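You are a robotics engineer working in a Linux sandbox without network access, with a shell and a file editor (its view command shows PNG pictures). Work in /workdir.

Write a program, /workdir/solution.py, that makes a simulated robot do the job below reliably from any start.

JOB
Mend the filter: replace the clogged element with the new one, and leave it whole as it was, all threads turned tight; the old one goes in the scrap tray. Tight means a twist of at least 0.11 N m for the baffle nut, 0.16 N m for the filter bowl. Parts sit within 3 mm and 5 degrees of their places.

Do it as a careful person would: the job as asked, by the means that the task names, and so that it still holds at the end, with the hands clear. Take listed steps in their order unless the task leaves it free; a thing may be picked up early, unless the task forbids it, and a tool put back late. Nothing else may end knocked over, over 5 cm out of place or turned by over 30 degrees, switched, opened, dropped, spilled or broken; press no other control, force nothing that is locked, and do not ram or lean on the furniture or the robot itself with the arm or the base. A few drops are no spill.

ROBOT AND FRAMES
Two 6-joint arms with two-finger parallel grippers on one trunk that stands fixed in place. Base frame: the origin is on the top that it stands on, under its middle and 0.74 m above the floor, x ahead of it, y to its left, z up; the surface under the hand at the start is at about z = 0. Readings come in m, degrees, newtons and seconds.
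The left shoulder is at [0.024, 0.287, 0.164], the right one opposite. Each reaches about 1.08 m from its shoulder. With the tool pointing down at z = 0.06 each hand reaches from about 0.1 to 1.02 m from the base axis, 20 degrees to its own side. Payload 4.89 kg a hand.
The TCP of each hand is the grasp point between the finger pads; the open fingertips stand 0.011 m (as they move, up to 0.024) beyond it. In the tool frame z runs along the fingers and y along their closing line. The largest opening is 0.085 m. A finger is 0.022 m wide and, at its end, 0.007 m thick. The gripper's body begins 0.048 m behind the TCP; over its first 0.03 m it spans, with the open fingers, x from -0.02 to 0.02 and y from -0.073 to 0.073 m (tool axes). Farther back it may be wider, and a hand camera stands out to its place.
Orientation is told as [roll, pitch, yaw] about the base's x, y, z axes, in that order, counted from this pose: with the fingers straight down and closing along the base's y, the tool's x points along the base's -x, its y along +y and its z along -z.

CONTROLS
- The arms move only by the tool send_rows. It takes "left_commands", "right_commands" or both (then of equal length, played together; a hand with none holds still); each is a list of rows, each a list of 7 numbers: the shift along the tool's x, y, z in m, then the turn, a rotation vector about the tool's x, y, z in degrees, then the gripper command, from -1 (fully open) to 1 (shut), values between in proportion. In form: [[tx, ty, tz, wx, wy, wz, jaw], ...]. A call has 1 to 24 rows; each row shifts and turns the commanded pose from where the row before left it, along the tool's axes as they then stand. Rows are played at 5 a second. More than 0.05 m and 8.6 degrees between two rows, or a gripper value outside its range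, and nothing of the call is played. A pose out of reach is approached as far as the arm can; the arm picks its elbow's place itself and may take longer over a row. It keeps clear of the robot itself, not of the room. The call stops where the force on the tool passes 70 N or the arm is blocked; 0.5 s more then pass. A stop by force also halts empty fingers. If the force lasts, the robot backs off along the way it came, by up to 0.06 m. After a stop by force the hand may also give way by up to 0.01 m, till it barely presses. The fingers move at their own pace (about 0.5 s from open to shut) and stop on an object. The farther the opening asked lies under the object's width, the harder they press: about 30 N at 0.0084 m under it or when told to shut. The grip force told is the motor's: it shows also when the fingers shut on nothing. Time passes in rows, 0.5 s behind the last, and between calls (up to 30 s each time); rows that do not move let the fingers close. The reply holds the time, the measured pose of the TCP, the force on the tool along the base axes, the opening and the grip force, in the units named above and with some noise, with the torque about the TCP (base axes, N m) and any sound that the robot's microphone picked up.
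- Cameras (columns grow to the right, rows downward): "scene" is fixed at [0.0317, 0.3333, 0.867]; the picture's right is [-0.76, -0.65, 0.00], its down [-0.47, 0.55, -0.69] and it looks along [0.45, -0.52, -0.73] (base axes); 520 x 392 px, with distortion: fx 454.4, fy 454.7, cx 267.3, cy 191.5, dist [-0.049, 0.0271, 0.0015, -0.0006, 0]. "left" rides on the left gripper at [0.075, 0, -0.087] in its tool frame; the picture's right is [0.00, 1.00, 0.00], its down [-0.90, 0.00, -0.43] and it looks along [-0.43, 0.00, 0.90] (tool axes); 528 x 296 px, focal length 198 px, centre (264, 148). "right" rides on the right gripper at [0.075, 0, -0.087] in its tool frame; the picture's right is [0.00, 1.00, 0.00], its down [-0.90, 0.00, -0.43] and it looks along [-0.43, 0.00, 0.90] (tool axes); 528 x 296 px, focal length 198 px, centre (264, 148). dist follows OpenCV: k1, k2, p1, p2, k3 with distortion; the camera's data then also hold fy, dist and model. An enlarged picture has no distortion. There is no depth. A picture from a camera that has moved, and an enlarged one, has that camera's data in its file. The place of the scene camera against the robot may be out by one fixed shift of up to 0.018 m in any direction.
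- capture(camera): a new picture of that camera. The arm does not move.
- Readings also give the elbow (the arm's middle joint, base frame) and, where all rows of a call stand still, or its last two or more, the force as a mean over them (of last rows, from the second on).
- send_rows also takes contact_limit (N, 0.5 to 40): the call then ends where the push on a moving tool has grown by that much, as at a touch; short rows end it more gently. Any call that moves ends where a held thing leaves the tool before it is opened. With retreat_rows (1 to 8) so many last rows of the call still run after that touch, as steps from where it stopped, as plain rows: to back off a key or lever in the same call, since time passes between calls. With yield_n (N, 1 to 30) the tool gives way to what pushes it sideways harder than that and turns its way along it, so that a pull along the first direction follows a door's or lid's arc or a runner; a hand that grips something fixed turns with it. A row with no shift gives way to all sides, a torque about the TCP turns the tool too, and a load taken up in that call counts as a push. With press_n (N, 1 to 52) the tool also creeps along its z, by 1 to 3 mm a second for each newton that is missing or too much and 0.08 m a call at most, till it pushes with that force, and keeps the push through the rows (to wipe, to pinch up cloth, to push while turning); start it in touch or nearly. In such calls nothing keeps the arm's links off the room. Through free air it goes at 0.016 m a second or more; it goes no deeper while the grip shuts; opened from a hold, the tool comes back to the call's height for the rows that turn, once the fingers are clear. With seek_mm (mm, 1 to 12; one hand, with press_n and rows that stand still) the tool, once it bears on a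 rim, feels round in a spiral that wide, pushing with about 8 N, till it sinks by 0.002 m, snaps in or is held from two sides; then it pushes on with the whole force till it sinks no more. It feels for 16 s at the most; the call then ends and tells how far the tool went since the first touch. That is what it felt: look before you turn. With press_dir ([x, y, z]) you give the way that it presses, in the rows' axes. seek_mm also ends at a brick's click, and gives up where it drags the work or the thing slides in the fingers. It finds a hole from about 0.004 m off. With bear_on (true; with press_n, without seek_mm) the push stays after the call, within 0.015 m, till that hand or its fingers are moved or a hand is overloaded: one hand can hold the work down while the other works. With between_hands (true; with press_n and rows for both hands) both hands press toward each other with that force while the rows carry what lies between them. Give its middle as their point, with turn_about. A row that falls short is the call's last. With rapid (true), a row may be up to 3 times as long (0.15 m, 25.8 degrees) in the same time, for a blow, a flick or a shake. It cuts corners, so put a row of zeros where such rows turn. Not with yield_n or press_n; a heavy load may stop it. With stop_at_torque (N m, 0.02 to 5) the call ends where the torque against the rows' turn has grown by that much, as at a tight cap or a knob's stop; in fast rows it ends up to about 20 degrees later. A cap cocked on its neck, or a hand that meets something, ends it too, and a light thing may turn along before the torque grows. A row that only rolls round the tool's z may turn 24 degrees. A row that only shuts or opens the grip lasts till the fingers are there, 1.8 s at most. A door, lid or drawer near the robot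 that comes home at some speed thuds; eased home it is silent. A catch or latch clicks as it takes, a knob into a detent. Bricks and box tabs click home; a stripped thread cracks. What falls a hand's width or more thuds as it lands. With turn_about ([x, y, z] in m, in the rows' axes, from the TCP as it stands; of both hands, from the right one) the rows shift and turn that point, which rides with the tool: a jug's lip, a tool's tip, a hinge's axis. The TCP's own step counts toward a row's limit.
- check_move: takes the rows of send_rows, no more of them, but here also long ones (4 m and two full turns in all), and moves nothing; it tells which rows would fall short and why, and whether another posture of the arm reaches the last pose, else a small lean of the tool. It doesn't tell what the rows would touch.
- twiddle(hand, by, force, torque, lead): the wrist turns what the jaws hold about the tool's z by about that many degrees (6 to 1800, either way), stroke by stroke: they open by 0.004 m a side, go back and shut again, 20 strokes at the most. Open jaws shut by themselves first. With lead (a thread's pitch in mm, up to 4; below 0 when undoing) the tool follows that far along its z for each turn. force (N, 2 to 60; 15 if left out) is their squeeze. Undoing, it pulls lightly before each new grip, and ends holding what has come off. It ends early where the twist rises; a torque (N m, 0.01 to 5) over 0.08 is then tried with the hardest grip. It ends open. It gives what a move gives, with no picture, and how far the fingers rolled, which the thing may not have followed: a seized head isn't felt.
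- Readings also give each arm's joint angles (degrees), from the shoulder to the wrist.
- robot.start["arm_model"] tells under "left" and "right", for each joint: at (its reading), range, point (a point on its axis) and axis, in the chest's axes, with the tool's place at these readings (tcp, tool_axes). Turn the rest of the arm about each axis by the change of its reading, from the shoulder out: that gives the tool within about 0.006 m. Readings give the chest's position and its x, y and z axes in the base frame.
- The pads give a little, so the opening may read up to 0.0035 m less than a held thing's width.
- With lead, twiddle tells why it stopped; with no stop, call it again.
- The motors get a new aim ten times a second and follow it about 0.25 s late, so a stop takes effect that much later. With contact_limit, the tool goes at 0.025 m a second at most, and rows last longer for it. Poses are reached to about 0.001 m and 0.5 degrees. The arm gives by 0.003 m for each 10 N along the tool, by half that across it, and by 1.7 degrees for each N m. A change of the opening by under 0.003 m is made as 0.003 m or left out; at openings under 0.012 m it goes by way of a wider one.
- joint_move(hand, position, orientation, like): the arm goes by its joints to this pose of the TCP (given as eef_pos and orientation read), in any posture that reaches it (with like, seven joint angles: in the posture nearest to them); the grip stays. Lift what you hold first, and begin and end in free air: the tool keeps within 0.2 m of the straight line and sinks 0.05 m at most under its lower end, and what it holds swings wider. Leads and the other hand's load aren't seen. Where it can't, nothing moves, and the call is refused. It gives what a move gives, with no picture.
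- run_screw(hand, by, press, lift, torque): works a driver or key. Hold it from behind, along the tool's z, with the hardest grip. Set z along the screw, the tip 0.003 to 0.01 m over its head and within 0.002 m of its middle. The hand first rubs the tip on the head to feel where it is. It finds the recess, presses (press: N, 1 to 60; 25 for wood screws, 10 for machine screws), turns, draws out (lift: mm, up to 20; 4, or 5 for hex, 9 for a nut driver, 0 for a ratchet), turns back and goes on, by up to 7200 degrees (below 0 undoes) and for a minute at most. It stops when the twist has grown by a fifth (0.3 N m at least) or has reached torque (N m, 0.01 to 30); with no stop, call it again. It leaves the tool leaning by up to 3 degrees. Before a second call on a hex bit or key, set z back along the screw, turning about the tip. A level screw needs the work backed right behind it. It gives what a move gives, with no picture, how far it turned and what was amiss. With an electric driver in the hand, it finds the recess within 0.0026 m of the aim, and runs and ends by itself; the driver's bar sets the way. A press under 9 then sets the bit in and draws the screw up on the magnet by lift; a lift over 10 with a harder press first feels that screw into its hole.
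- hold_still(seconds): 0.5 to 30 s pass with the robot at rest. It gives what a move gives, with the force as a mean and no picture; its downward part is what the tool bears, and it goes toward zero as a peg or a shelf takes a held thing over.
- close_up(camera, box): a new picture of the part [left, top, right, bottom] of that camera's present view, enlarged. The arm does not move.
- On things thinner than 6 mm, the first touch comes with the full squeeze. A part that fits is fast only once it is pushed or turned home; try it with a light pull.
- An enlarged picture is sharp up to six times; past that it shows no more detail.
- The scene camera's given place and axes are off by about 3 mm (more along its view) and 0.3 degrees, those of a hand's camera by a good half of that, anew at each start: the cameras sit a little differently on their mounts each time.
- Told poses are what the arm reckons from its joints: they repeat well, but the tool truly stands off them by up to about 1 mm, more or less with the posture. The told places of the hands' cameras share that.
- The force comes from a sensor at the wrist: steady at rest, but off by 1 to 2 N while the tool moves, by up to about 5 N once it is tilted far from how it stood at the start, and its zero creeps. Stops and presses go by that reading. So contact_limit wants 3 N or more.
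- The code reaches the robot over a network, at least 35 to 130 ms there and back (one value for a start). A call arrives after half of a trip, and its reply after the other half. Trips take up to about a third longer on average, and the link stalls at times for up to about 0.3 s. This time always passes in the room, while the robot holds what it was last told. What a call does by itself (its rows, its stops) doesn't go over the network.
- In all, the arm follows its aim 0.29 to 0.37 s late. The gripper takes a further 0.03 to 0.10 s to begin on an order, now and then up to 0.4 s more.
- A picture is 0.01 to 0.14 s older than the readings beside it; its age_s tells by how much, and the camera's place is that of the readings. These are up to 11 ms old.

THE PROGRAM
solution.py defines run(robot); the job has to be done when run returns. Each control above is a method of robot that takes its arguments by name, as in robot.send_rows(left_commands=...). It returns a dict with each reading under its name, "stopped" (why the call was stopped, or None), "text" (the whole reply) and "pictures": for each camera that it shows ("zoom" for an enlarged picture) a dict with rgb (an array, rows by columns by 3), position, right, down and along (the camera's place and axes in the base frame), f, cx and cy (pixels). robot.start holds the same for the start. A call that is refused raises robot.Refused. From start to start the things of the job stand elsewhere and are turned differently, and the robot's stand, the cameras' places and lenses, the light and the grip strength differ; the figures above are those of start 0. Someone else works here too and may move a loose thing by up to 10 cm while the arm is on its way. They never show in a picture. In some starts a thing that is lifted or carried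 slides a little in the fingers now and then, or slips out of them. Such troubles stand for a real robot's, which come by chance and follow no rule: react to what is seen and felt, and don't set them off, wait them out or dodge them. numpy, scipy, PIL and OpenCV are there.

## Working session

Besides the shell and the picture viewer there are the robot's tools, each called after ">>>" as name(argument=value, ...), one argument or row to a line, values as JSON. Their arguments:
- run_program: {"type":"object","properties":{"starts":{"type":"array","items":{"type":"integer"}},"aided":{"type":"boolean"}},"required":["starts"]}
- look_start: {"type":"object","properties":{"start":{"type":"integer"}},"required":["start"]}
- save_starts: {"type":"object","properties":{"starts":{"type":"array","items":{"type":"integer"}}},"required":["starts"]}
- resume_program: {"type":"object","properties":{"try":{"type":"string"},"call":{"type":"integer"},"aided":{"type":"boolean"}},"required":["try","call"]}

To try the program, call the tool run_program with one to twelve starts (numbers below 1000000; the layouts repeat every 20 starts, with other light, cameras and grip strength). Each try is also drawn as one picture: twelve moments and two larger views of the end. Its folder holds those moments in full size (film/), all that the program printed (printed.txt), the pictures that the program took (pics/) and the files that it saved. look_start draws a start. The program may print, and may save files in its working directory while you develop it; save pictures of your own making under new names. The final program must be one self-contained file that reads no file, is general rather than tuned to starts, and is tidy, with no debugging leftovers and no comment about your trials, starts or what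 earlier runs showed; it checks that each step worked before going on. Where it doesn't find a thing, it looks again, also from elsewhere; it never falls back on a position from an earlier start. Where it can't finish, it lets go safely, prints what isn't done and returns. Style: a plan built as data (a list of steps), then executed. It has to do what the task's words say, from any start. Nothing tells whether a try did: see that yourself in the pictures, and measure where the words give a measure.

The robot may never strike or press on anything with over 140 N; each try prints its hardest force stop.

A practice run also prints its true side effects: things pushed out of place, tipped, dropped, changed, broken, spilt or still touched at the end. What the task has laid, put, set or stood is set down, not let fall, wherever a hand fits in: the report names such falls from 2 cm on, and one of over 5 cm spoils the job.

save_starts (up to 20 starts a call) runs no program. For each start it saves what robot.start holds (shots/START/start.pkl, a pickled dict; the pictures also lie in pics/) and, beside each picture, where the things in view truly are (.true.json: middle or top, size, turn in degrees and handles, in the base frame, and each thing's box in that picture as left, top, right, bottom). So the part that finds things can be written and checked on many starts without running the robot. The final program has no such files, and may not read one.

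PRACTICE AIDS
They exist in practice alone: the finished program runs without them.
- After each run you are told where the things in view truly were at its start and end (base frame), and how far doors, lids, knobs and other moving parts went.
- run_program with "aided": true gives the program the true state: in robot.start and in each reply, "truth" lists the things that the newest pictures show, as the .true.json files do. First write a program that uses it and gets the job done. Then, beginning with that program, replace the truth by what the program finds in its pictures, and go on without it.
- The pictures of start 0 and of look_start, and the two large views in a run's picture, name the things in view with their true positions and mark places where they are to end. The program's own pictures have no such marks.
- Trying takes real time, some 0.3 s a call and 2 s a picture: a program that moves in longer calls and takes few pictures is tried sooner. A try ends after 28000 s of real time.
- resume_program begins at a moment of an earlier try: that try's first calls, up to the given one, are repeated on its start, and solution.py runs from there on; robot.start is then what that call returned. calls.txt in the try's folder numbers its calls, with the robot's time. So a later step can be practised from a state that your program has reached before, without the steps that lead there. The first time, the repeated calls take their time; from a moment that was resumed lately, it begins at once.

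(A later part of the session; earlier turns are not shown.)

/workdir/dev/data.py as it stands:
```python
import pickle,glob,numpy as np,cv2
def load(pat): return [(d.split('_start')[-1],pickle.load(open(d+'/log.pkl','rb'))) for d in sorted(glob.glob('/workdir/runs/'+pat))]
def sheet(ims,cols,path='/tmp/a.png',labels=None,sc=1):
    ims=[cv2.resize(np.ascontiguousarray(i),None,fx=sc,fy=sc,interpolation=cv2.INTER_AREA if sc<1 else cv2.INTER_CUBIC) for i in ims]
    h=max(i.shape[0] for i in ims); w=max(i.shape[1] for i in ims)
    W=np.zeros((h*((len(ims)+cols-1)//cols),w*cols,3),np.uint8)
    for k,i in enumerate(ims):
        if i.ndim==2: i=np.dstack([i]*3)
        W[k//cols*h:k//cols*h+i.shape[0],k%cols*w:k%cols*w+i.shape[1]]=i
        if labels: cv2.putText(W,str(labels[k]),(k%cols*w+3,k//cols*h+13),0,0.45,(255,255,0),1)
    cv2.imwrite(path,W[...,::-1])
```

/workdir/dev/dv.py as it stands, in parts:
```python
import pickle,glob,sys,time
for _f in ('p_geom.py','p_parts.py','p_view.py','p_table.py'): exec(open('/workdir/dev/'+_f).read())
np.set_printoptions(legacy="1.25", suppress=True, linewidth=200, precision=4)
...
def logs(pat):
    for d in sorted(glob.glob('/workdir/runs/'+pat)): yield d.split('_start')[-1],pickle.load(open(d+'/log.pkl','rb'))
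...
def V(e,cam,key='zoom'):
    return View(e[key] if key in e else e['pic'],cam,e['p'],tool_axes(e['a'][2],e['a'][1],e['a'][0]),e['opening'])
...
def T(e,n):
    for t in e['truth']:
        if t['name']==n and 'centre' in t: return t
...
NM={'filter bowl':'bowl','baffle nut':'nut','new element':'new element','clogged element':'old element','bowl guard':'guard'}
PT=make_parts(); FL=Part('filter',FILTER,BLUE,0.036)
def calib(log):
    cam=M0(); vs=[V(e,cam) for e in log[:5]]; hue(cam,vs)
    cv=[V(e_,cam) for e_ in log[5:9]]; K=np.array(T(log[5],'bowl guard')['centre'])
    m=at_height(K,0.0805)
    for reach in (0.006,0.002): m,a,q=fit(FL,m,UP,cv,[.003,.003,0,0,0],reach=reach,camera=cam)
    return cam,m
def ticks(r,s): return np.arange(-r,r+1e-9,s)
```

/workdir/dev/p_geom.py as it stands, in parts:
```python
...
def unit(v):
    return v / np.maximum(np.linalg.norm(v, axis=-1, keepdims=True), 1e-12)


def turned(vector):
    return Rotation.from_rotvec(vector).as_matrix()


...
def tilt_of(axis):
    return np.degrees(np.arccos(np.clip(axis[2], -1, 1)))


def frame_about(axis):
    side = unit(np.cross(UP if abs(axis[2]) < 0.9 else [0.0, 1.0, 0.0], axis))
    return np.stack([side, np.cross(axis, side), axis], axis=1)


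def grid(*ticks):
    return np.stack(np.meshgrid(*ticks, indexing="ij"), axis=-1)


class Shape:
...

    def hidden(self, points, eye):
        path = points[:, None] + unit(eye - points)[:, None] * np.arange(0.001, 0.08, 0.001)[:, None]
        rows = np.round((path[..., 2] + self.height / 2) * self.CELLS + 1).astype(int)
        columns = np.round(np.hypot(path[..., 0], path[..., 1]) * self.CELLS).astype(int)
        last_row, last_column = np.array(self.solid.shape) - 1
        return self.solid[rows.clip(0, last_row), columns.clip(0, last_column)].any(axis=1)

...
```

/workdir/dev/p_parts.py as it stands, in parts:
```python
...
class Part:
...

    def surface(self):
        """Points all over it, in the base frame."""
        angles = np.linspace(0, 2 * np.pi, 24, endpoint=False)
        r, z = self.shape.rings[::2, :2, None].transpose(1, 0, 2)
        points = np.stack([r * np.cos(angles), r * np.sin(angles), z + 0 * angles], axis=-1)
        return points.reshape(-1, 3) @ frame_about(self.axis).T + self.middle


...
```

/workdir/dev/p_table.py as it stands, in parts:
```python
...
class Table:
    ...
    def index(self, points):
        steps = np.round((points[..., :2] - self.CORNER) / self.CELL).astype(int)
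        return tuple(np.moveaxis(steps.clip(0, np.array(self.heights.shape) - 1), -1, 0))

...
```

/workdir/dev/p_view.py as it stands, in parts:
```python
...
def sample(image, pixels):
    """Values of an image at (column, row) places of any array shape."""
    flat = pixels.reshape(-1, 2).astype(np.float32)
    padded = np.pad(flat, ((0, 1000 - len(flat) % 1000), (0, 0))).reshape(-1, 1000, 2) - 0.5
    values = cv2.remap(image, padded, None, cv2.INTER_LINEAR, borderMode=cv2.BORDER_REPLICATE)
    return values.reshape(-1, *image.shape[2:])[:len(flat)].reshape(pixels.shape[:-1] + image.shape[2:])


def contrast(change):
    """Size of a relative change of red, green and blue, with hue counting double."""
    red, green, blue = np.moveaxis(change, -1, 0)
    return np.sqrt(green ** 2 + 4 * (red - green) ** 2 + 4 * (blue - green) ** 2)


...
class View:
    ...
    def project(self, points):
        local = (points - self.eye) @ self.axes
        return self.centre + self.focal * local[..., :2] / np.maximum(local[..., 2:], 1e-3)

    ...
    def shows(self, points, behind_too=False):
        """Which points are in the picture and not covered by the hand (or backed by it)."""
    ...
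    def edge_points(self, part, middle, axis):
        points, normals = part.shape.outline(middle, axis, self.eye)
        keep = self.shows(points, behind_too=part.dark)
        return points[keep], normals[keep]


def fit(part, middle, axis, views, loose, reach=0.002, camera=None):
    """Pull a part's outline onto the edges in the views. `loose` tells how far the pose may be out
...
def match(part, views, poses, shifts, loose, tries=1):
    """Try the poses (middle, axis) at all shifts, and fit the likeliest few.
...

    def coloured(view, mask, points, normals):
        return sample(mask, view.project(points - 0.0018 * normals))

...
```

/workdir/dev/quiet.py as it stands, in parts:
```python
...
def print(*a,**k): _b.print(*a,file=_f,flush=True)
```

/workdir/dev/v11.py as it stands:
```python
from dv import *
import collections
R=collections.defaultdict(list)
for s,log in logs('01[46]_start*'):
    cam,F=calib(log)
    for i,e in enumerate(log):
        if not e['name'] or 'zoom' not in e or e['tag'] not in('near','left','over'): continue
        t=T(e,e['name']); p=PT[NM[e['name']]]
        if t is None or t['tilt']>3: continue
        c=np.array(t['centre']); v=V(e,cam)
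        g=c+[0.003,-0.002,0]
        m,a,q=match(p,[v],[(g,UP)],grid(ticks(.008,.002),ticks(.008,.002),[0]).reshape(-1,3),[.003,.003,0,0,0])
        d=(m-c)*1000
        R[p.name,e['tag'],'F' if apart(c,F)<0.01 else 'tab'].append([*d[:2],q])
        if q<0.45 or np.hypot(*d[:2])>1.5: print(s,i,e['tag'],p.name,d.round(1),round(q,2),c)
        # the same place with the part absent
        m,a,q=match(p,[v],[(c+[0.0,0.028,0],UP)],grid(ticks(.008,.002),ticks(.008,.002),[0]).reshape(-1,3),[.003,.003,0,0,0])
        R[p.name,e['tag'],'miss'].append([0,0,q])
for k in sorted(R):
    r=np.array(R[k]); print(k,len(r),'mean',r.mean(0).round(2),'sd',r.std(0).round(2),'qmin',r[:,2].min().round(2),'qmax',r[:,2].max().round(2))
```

View /tmp/a.png

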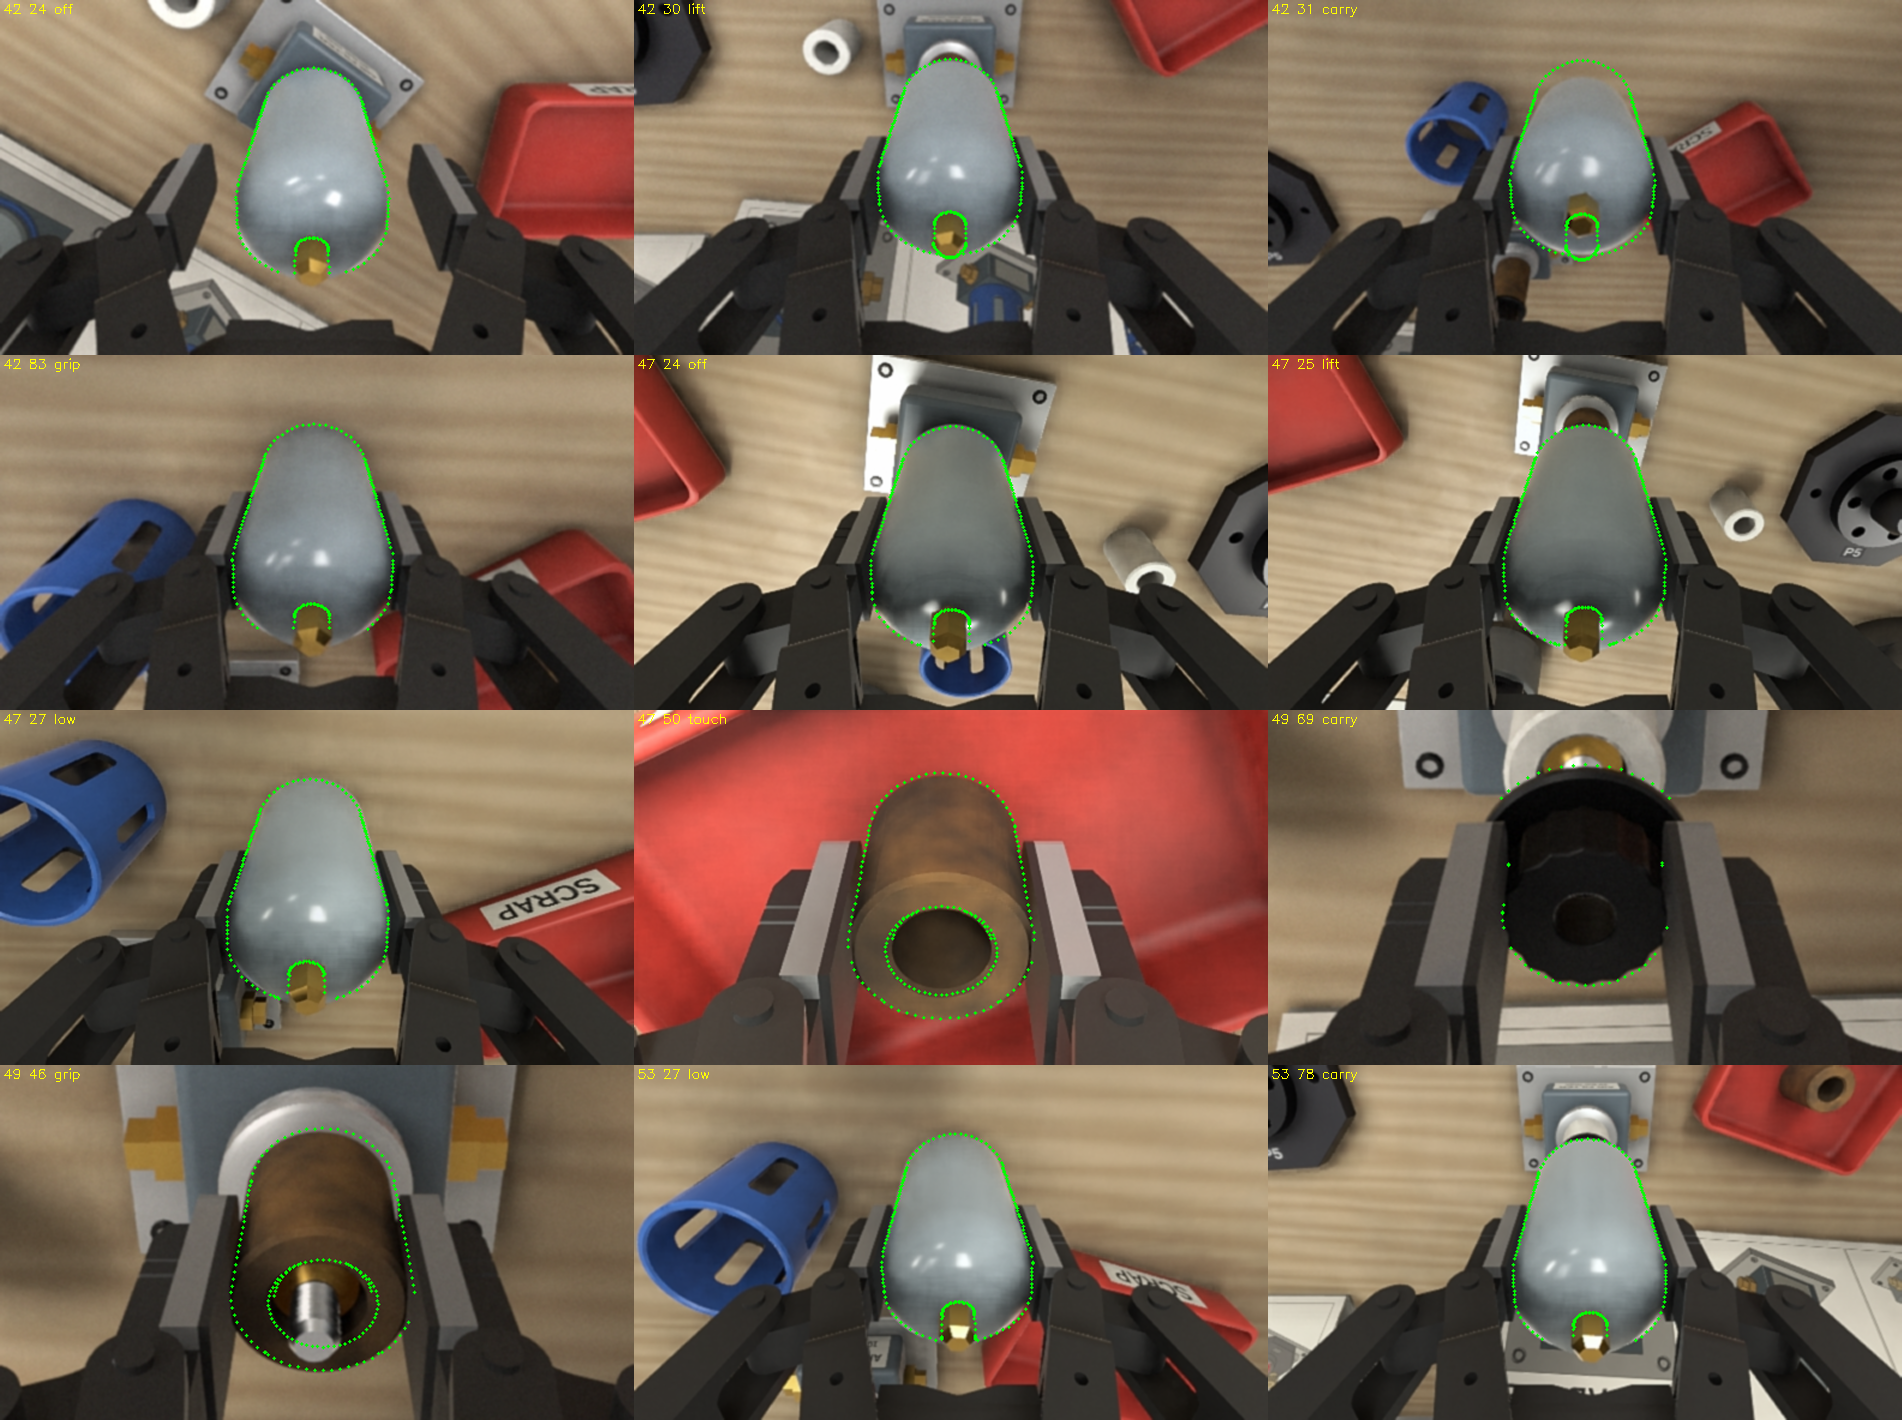

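```bash
cd /workdir/dev && python - <<'E'
s=open('p_geom.py').read()
s=s.replace('''    def hidden(self''','''    def surface(self, middle, axis):
        """Points all over it."""
        angles = np.linspace(0, 2 * np.pi, 16, endpoint=False)
        r, z = self.rings[::2, :2, None].transpose(1, 0, 2)
        points = np.stack([r * np.cos(angles), r * np.sin(angles), z + 0 * angles], axis=-1)
        return points.reshape(-1, 3) @ frame_about(axis).T + middle

    def hidden(self''')
open('p_geom.py','w').write(s)
s=open('p_parts.py').read()
a=s.index('    def surface'); b=s.index('\nBLUE =')
s=s[:a].rstrip()+'\n\n'+s[b:]
open('p_parts.py','w').write(s)
s=open('p_view.py').read()
a=s.index('    def coloured')
s=s[:a]+'''    def colour_agrees(middle, axis, shifts):
        points = part.shape.surface(middle, axis)[::5]
        hits = [sample(mask, view.project(points[view.shows(points)] + shifts[:, None]))
                for view, mask in zip(views, masks)]
        match.fill=np.hstack(hits).mean(axis=1)
        return np.minimum(1.0, 0.1 + 3 * np.hstack(hits).mean(axis=1))

    ranking = []
    for middle, axis in poses:
        edges = []
        for view, (by_column, by_row) in zip(views, slopes):
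            points, normals = (values[::2] for values in view.edge_points(part, middle, axis))
            if len(points) >= 10:
                way, pixels = unit((normals @ view.axes)[:, :2]), view.project(points + shifts[:, None])
                slope = sample(by_column, pixels) * way[:, :1] + sample(by_row, pixels) * way[:, 1:]
                edges.append(np.tanh(contrast(slope) / 0.25))
        if edges:
            scores = np.hstack(edges).mean(axis=1) * colour_agrees(middle, axis, shifts)
            ranking.append((scores.max(), middle + shifts[scores.argmax()], axis))
    results = [(*poses[0], 0.0)]
    for _, middle, axis in sorted(ranking, key=lambda entry: -entry[0])[:tries]:
        middle, axis, support = fit(part, middle, axis, views, loose)
        if support > 0:
            results.append((middle, axis, support * colour_agrees(middle, axis, np.zeros((1, 3)))[0]))
    return max(results, key=lambda result: result[2])
'''
open('p_view.py','w').write(s)
E
cat > v12.py <<'E'
from dv import *
import collections
R=collections.defaultdict(list); n=0
for s,log in logs('01[46]_start*'):
    cam,F=calib(log)
    for i,e in enumerate(log):
        if not e['name'] or 'zoom' not in e or e['tag'] not in('grip','off','lift','carry','low','touch'): continue
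        t=T(e,e['name']); p=PT[NM[e['name']]]
        if t is None or e['opening']<0.015: continue
        c=np.array(t['centre']); v=V(e,cam)
        nom=v.tcp+v.tool@np.array([0,0,0.013+p.hold-p.shape.height/2]); ax=-v.tool[:,2]
        m1,a1,q1=match(p,[v],[(nom,ax)],np.outer(ticks(.003,.001),v.tool[:,0]),[.002,.002,0.0003,0.002,0.002]); f=match.fill[0]
        sh=grid(ticks(.008,.001),[0],np.arange(-.006,.021,.002)).reshape(-1,3)@v.tool.T
        m2,a2,q2=match(p,[v],[(nom,turned(v.tool[:,1]*np.radians(k))@ax) for k in ticks(18,3)],sh,[.002,.002,0.002,0.05,0.05],tries=3)
        tr=((c-nom)@v.tool*1000); 
        d1=(m1-c)@v.tool*1000; d2=(m2-c)@v.tool*1000
        slid=abs(tr[2])>2 or t['tilt']>3
        R[p.name,slid].append([d1[0],q1,f,d2[0],d2[2],tilt_of(a2)-t['tilt'],q2,q2-q1])
        if t['tilt']>3 or tr[2]>7: print(s,i,e['tag'],p.name,'true',tr.round(1),t['tilt'],'tight',d1.round(1),round(q1,2),'wide',d2.round(1),round(tilt_of(a2),1),round(q2,2))
print('dx q1 fill | dx dz dtilt q2 q2-q1')
for k in sorted(R):
    r=np.array(R[k]); print(k,len(r),'\n mean',r.mean(0).round(2),'\n sd  ',r.std(0).round(2),'\n min ',r.min(0).round(2),'\n max ',r.max(0).round(2))
E
time python v12.py & python v11.py | grep -v '^[0-9]' | cut -c1-120 | awk '{print $1,$2,$3,$4,$(NF-3),$(NF-2),$(NF-1),$NF}' | paste - - > /tmp/o11; wait; cat /tmp/o11
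```

```text
42 30 lift bowl true [ 0.5  0.4 11.9] 0 tight [  0.   -0.5 -11.8] 0.35 wide [-0.8 -0.4  1. ] 0.5 0.69
42 31 carry bowl true [ 0.1  0.1 11.5] 11 tight [ -4.   -0.2 -11.5] 0.23 wide [-0.8 -0.2  0.4] 11.3 0.78
42 32 low bowl true [ 0.1 -0.1 11.5] 11 tight [ -4.   -0.  -11.5] 0.19 wide [-0.9  0.   0.3] 11.2 0.78
42 33 touch bowl true [-0.4  0.2 11.6] 11 tight [ -3.5  -0.3 -11.6] 0.2 wide [-0.3 -0.3  0.2] 11.1 0.77
dx q1 fill | dx dz dtilt q2 q2-q1
('bowl', False) 98 
 mean [ 0.15  0.66  0.69 -0.14  0.5   0.11  0.8   0.14] 
 sd   [0.54 0.14 0.09 0.39 0.35 0.19 0.05 0.14] 
 min  [-1.02  0.34  0.38 -1.28 -0.39 -0.42  0.67 -0.04] 
 max  [1.99 0.86 0.81 0.6  1.22 0.61 0.87 0.47]
('bowl', True) 44 
 mean [ 0.37  0.37  0.6  -0.25  0.57 -0.01  0.75  0.38] 
 sd   [1.34 0.07 0.09 0.66 0.77 0.5  0.07 0.09] 
 min  [-4.02  0.19  0.42 -3.35 -0.57 -0.49  0.48  0.19] 
 max  [2.51 0.47 0.75 0.8  4.99 2.43 0.86 0.6 ]
('guard', False) 131 
 mean [ 0.02  0.73  0.78 -0.07  0.56  0.44  0.79  0.06] 
 sd   [0.44 0.1  0.13 0.44 1.33 0.87 0.16 0.11] 
 min  [-1.02  0.44  0.51 -1.18 -0.52  0.02  0.39 -0.22] 
 max  [1.16 0.9  0.87 1.08 8.04 8.15 0.91 0.44]
('new element', False) 67 
 mean [-0.03  0.63  0.86 -2.93  3.85  2.36  0.5  -0.12] 
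 sd   [0.51 0.06 0.05 2.67 3.24 2.44 0.08 0.08] 
 min  [-1.08  0.47  0.72 -8.91  0.01 -0.37  0.38 -0.27] 
 max  [ 0.93  0.74  0.93  0.39 15.45  9.81  0.7   0.02]
('nut', False) 143 
 mean [-0.04  0.63  0.86 -0.03  0.29  5.93  0.7   0.07] 
 sd   [0.6  0.12 0.06 0.72 0.72 4.   0.06 0.12] 
 min  [-1.55  0.31  0.57 -1.86 -1.9  -0.89  0.48 -0.24] 
 max  [ 2.2   0.8   0.95  2.68  2.02 15.72  0.81  0.34]
('old element', False) 65 
 mean [-0.23  0.58  0.56 -2.73  2.65  2.92  0.55 -0.03] 
 sd   [0.75 0.19 0.25 3.05 2.75 4.21 0.2  0.13] 
 min  [-3.31  0.1   0.04 -8.93 -0.52  0.04  0.11 -0.29] 
 max  [ 1.46  0.77  0.78  0.5   8.32 17.25  0.77  0.29]
('bowl', 'left', 'F') 12 qmin 0.76 qmax 0.82	('bowl', 'left', 'miss') 25 qmin 0.04 qmax 0.13
('bowl', 'left', 'tab') 13 qmin 0.73 qmax 0.87	('bowl', 'near', 'F') 15 qmin 0.79 qmax 0.88
('bowl', 'near', 'miss') 31 qmin 0.05 qmax 0.67	('bowl', 'near', 'tab') 16 qmin 0.16 qmax 0.86
('bowl', 'over', 'F') 15 qmin 0.76 qmax 0.86	('bowl', 'over', 'miss') 31 qmin 0.05 qmax 0.12
('bowl', 'over', 'tab') 16 qmin 0.72 qmax 0.86	('guard', 'left', 'F') 12 qmin 0.61 qmax 0.66
('guard', 'left', 'miss') 26 qmin 0.04 qmax 0.11	('guard', 'left', 'tab') 14 qmin 0.79 qmax 0.89
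('guard', 'near', 'F') 14 qmin 0.22 qmax 0.59	('guard', 'near', 'miss') 27 qmin 0.04 qmax 0.17
('guard', 'near', 'tab') 13 qmin 0.84 qmax 0.91	('guard', 'over', 'F') 14 qmin 0.56 qmax 0.66
('guard', 'over', 'miss') 27 qmin 0.03 qmax 0.13	('guard', 'over', 'tab') 13 qmin 0.81 qmax 0.89
('new element', 'left', 'F') qmin 0.68 qmax 0.74	('new element', 'left', 'miss') qmin 0.12 qmax 0.26
('new element', 'near', 'miss') qmin 0.04 qmax 0.18	('new element', 'near', 'tab') qmin 0.69 qmax 0.8
('new element', 'over', 'miss') qmin 0.04 qmax 0.18	('new element', 'over', 'tab') qmin 0.56 qmax 0.76
('nut', 'left', 'F') 13 qmin 0.59 qmax 0.71	('nut', 'left', 'miss') 26 qmin 0.04 qmax 0.22
('nut', 'left', 'tab') 13 qmin 0.6 qmax 0.81	('nut', 'near', 'F') 13 qmin 0.66 qmax 0.74
('nut', 'near', 'miss') 27 qmin 0.0 qmax 0.17	('nut', 'near', 'tab') 14 qmin 0.53 qmax 0.98
('nut', 'over', 'F') 13 qmin 0.61 qmax 0.71	('nut', 'over', 'miss') 27 qmin 0.05 qmax 0.22
('nut', 'over', 'tab') 14 qmin 0.54 qmax 0.83	('old element', 'left', 'miss') qmin 0.02 qmax 0.11
('old element', 'left', 'tab') qmin 0.51 qmax 0.65	('old element', 'near', 'F') qmin 0.73 qmax 0.84
('old element', 'near', 'miss') qmin 0.08 qmax 0.14	('old element', 'over', 'F') qmin 0.67 qmax 0.79
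('old element', 'over', 'miss') qmin 0.1 qmax 0.16	
real	1m7.726s
user	1m7.185s
sys	0m0.452s
```

```bash
cd /workdir/dev && cat > v12.py <<'E'
from dv import *
import collections
R=collections.defaultdict(list); n=0
for s,log in logs('01[46]_start*'):
    cam,F=calib(log)
    for i,e in enumerate(log):
        if not e['name'] or 'zoom' not in e or e['tag'] not in('grip','off','lift','carry','low','touch'): continue
        t=T(e,e['name']); p=PT[NM[e['name']]]
        if t is None or e['opening']<0.015: continue
        c=np.array(t['centre']); v=V(e,cam)
        nom=v.tcp+v.tool@np.array([0,0,0.013+p.hold-p.shape.height/2]); ax=-v.tool[:,2]
        m1,a1,q1=match(p,[v],[(nom+v.tool[:,2]*z,ax) for z in (-0.002,0,0.002,0.004,0.006)],np.outer(ticks(.003,.001),v.tool[:,0]),[.002,.002,0.001,0.002,0.002],tries=5); f=match.fill[0]
        tr=((c-nom)@v.tool*1000); 
        d1=(m1-c)@v.tool*1000
        if t['tilt']>3 or tr[2]>7: print(s,i,e['tag'],p.name,'true',tr.round(1),t['tilt'],'tight',d1.round(1),round(q1,2)); continue
        if abs(d1[0])>1.5 or q1<0.45: print('  ',s,i,e['tag'],p.name,'true',tr.round(1),t['tilt'],'tight',d1.round(1),round(q1,2),round(f,2))
        R[p.name].append([d1[0],d1[2],q1,f,tr[0]+d1[0]])
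print('dx dz q1 fill x')
for k in sorted(R):
    r=np.array(R[k]); print(k,len(r),' mean',r.mean(0).round(2),' sd  ',r.std(0).round(2),' min ',r.min(0).round(2),' max ',r.max(0).round(2))
E
time python v12.py | tail -40
```

```text
   40 49 low old element true [-0.3 -0.2  0.3] 0 tight [ 0.7  0.2 -0.2] 0.24 0.08
   40 50 touch old element true [-0.  -0.4 -0.3] 0 tight [0.5 0.4 0.4] 0.27 0.08
   41 50 touch old element true [ 0.2 -0.  -0.3] 0 tight [-0.8 -0.1  0.4] 0.25 0.07
42 30 lift bowl true [ 0.5  0.4 11.9] 0 tight [-0.2 -0.5 -7.5] 0.46
42 31 carry bowl true [ 0.1  0.1 11.5] 11 tight [-4.7  0.1 -9.9] 0.27
42 32 low bowl true [ 0.1 -0.1 11.5] 11 tight [-4.8  0.  -9.8] 0.26
42 33 touch bowl true [-0.4  0.2 11.6] 11 tight [-4.3 -0.3 -9.9] 0.26
   42 45 low nut true [ 0.2 -0.   0.2] 0 tight [-1.7 -0.   1.6] 0.69 0.84
   42 76 carry nut true [ 0.3 -0.1 -0.5] 0 tight [-1.5  0.   2.2] 0.73 0.94
   42 78 touch nut true [ 0.5  0.3 -0.6] 0 tight [-1.7 -0.3  2.3] 0.74 0.95
   43 50 touch old element true [ 0.  -0.4 -0.3] 0 tight [-0.1  0.4  0.2] 0.38 0.12
   44 49 low old element true [0.8 0.  1.3] 0 tight [-1.1  0.   0.4] 0.29 0.1
   44 50 touch old element true [ 0.2 -0.4  1.3] 0 tight [-0.5  0.4  0.4] 0.3 0.1
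   44 76 low nut true [ 0.7 -0.2  1. ] 0 tight [-1.6  0.2  0.9] 0.77 0.94
   45 24 off bowl true [ 1.  -0.4  3.2] 1 tight [ 1.8 -0.3 -1.5] 0.52 0.52
   45 49 low old element true [ 1.   0.5 -0.1] 0 tight [-0.5 -0.4  0.3] 0.37 0.14
   45 50 touch old element true [ 0.9  0.4 -0. ] 0 tight [-0.4 -0.3  0.1] 0.35 0.13
   46 50 touch old element true [-0.2 -0.2 -0.1] 0 tight [-0.3  0.1  0.3] 0.28 0.07
   47 50 touch old element true [-0.1 -0.1  0.5] 0 tight [-0.5  0.1 -0. ] 0.31 0.09
   49 36 grip nut true [-0.1  0.6  0.5] 0 tight [-1.6 -0.6  1.4] 0.75 0.89
   49 40 low nut true [ 1.3  0.5 -0.9] 1 tight [-1.6 -0.4  1. ] 0.77 0.81
   49 50 touch old element true [-0.6  0.6  0.9] 0 tight [-0.9 -0.6  0.5] 0.18 0.04
   49 67 grip nut true [0.2 0.  0. ] 0 tight [-2.  -0.   1.9] 0.76 0.85
   50 50 touch old element true [ 0.2 -0.2  0.1] 0 tight [0.  0.2 1.2] 0.26 0.11
   52 50 touch old element true [0.1 0.1 0.3] 0 tight [-0.4 -0.1 -0. ] 0.27 0.07
   53 50 touch old element true [-0.   0.3  0.3] 0 tight [-0.  -0.3  0.4] 0.24 0.07
dx dz q1 fill x
bowl 138  mean [-0.12  0.43  0.71  0.68 -0.18]  sd   [0.43 0.41 0.11 0.11 0.67]  min  [-1.18 -1.51  0.48  0.38 -1.98]  max  [1.78 1.24 0.87 0.83 2.82]
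guard 131  mean [-0.01  0.01  0.79  0.78  0.11]  sd   [0.43 0.31 0.1  0.12 0.47]  min  [-0.95 -0.56  0.55  0.51 -0.82]  max  [1.13 0.75 0.9  0.87 1.35]
new element 67  mean [-0.11 -0.02  0.66  0.85  0.12]  sd   [0.41 0.37 0.05 0.05 0.68]  min  [-0.82 -1.02  0.53  0.71 -0.83]  max  [0.74 0.78 0.76 0.95 1.47]
nut 143  mean [-0.68  1.25  0.75  0.87 -0.71]  sd   [0.56 0.58 0.03 0.06 0.58]  min  [-1.96 -0.18  0.63  0.63 -1.93]  max  [1.07 2.7  0.82 0.96 0.77]
old element 65  mean [-0.3   0.24  0.63  0.58 -0.2 ]  sd   [0.54 0.37 0.18 0.27 0.6 ]  min  [-1.41 -0.8   0.18  0.04 -1.64]  max  [1.31 1.36 0.78 0.81 0.95]
real	0m55.324s
user	0m55.058s
sys	0m0.436s
```

```bash
cd /workdir/runs && grep -h -m3 "twiddle" 016_start43/trace.txt | cut -c1-900; grep -h "twiddle" 016_start*/trace.txt | sed -e "s/.*} \(.*\) \['.*/\1/" | cut -c1-140 | sort | uniq -c; grep -h "STOP\|short" 016_start*/trace.txt | cut -c1-220 | head -8; grep -rh "rolled" /workdir/dev/e*.py | head -3; grep -rh "fingers rolled" */printed.txt | head -3 | cut -c1-700
```

```text
twiddle {'by': -1800, 'force': 30, 'lead': -2} None ['t: 151.7', 'right_eef_pos: [0.3476, 0.0498, 0.0967]', 'right_orientation: [0.9, -0.1, -159.8]', 'right_force: [1.0, -0.3, -0.2]', 'right_mean force: [0.94, -0.18, -0.19]', 'right_wrist_torque: [0.04, 0.13, 0.01]', 'right_opening: 0.0732', 'right_grasp_force: 0.1', 'right_joint angles: [44.8, 16.5, 0.0, 109.7, 125.8, 90.8, -155.4]', 'fingers rolled: -741.0', 'strokes: 6']
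twiddle {'by': -1800, 'force': 30, 'lead': -2} it has come off its thread and is still held ['t: 185.1', 'right_eef_pos: [0.3483, 0.0496, 0.1045]', 'right_orientation: [-0.1, 0.4, -159.8]', 'right_force: [0.3, -0.4, -1.2]', 'right_wrist_torque: [0.06, 0.04, 0.01]', 'right_opening: 0.0487', 'right_grasp_force: 28.0', 'right_joint angles: [44.4, 15.5, 0.0, 109.9, 125.9, 90.1, -155.8]', 'fingers rolled: -360.0', 'strokes: 3', 'stopped: it has come off its thread and is still held']
twiddle {'by': -1800, 'force': 30, 'lead': -1.25} None ['t: 306.7', 'right_eef_pos: [0.3482, 0.0499, 0.1122]', 'right_orientation: [-0.6, 0.0, -159.8]', 'right_force: [0.6, -0.3, -0.4]', 'right_mean force: [0.46, -0.34, -0.4]', 'right_wrist_torque: [0.04, 0.09, 0.02]', 'right_opening: 0.036', 'right_grasp_force: 0.1', 'right_joint angles: [44.2, 14.9, 0.0, 109.4, 124.5, 89.4, -156.0]', 'fingers rolled: -920.0', 'strokes: 6']
     72 None
     22 it has come off its thread and is still held
      1 it turns too hard, or the strokes slip, at about 1.20 N m
     22 the twist at the wrist rose to the torque asked for
   STOP stopped in row 6 (right hand): the held thing left the tool; the commanded pose is now the measured one [ 0.2199 -0.0301  0.1167]
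   STOP stopped in row 5 (right hand): the held thing left the tool; the commanded pose is now the measured one [ 0.3219 -0.0792  0.1437]
   STOP stopped in row 24 (right hand): the held thing left the tool; the commanded pose is now the measured one [0.2498 0.1201 0.1593]
fingers rolled: -360.0
dict_keys(['stopped', 'text', 't', 'left_eef_pos', 'left_orientation', 'left_force', 'left_mean force', 'left_wrist_torque', 'left_opening', 'left_grasp_force', 'left_joint angles', 'left_elbow', 'right_eef_pos', 'right_orientation', 'right_force', 'right_mean force', 'right_wrist_torque', 'right_opening', 'right_grasp_force', 'right_joint angles', 'right_elbow', 'chest position', 'chest axes', 'fingers rolled', 'strokes', 'truth', 'pictures'])
['t: 146.3', 'right_eef_pos: [0.3469, -0.0001, 0.0966]', 'right_orientation: [-0.1, 0.3, -171.2]', 'right_force: [0.5, -0.3, 0.7]', 'right_mean force: [0.36, -0.37, 0.59]', 'right_wrist_torque: [0.06, 0.06, 0.02]', 'right_opening: 0.0733', 'right_grasp_force: 0.1', 'right_joint angles: [40.4, 11.1, 0.0, 117.2, 128.6, 90.0, -148.4]', 'fingers rolled: -730.0', 'strokes: 5']
```

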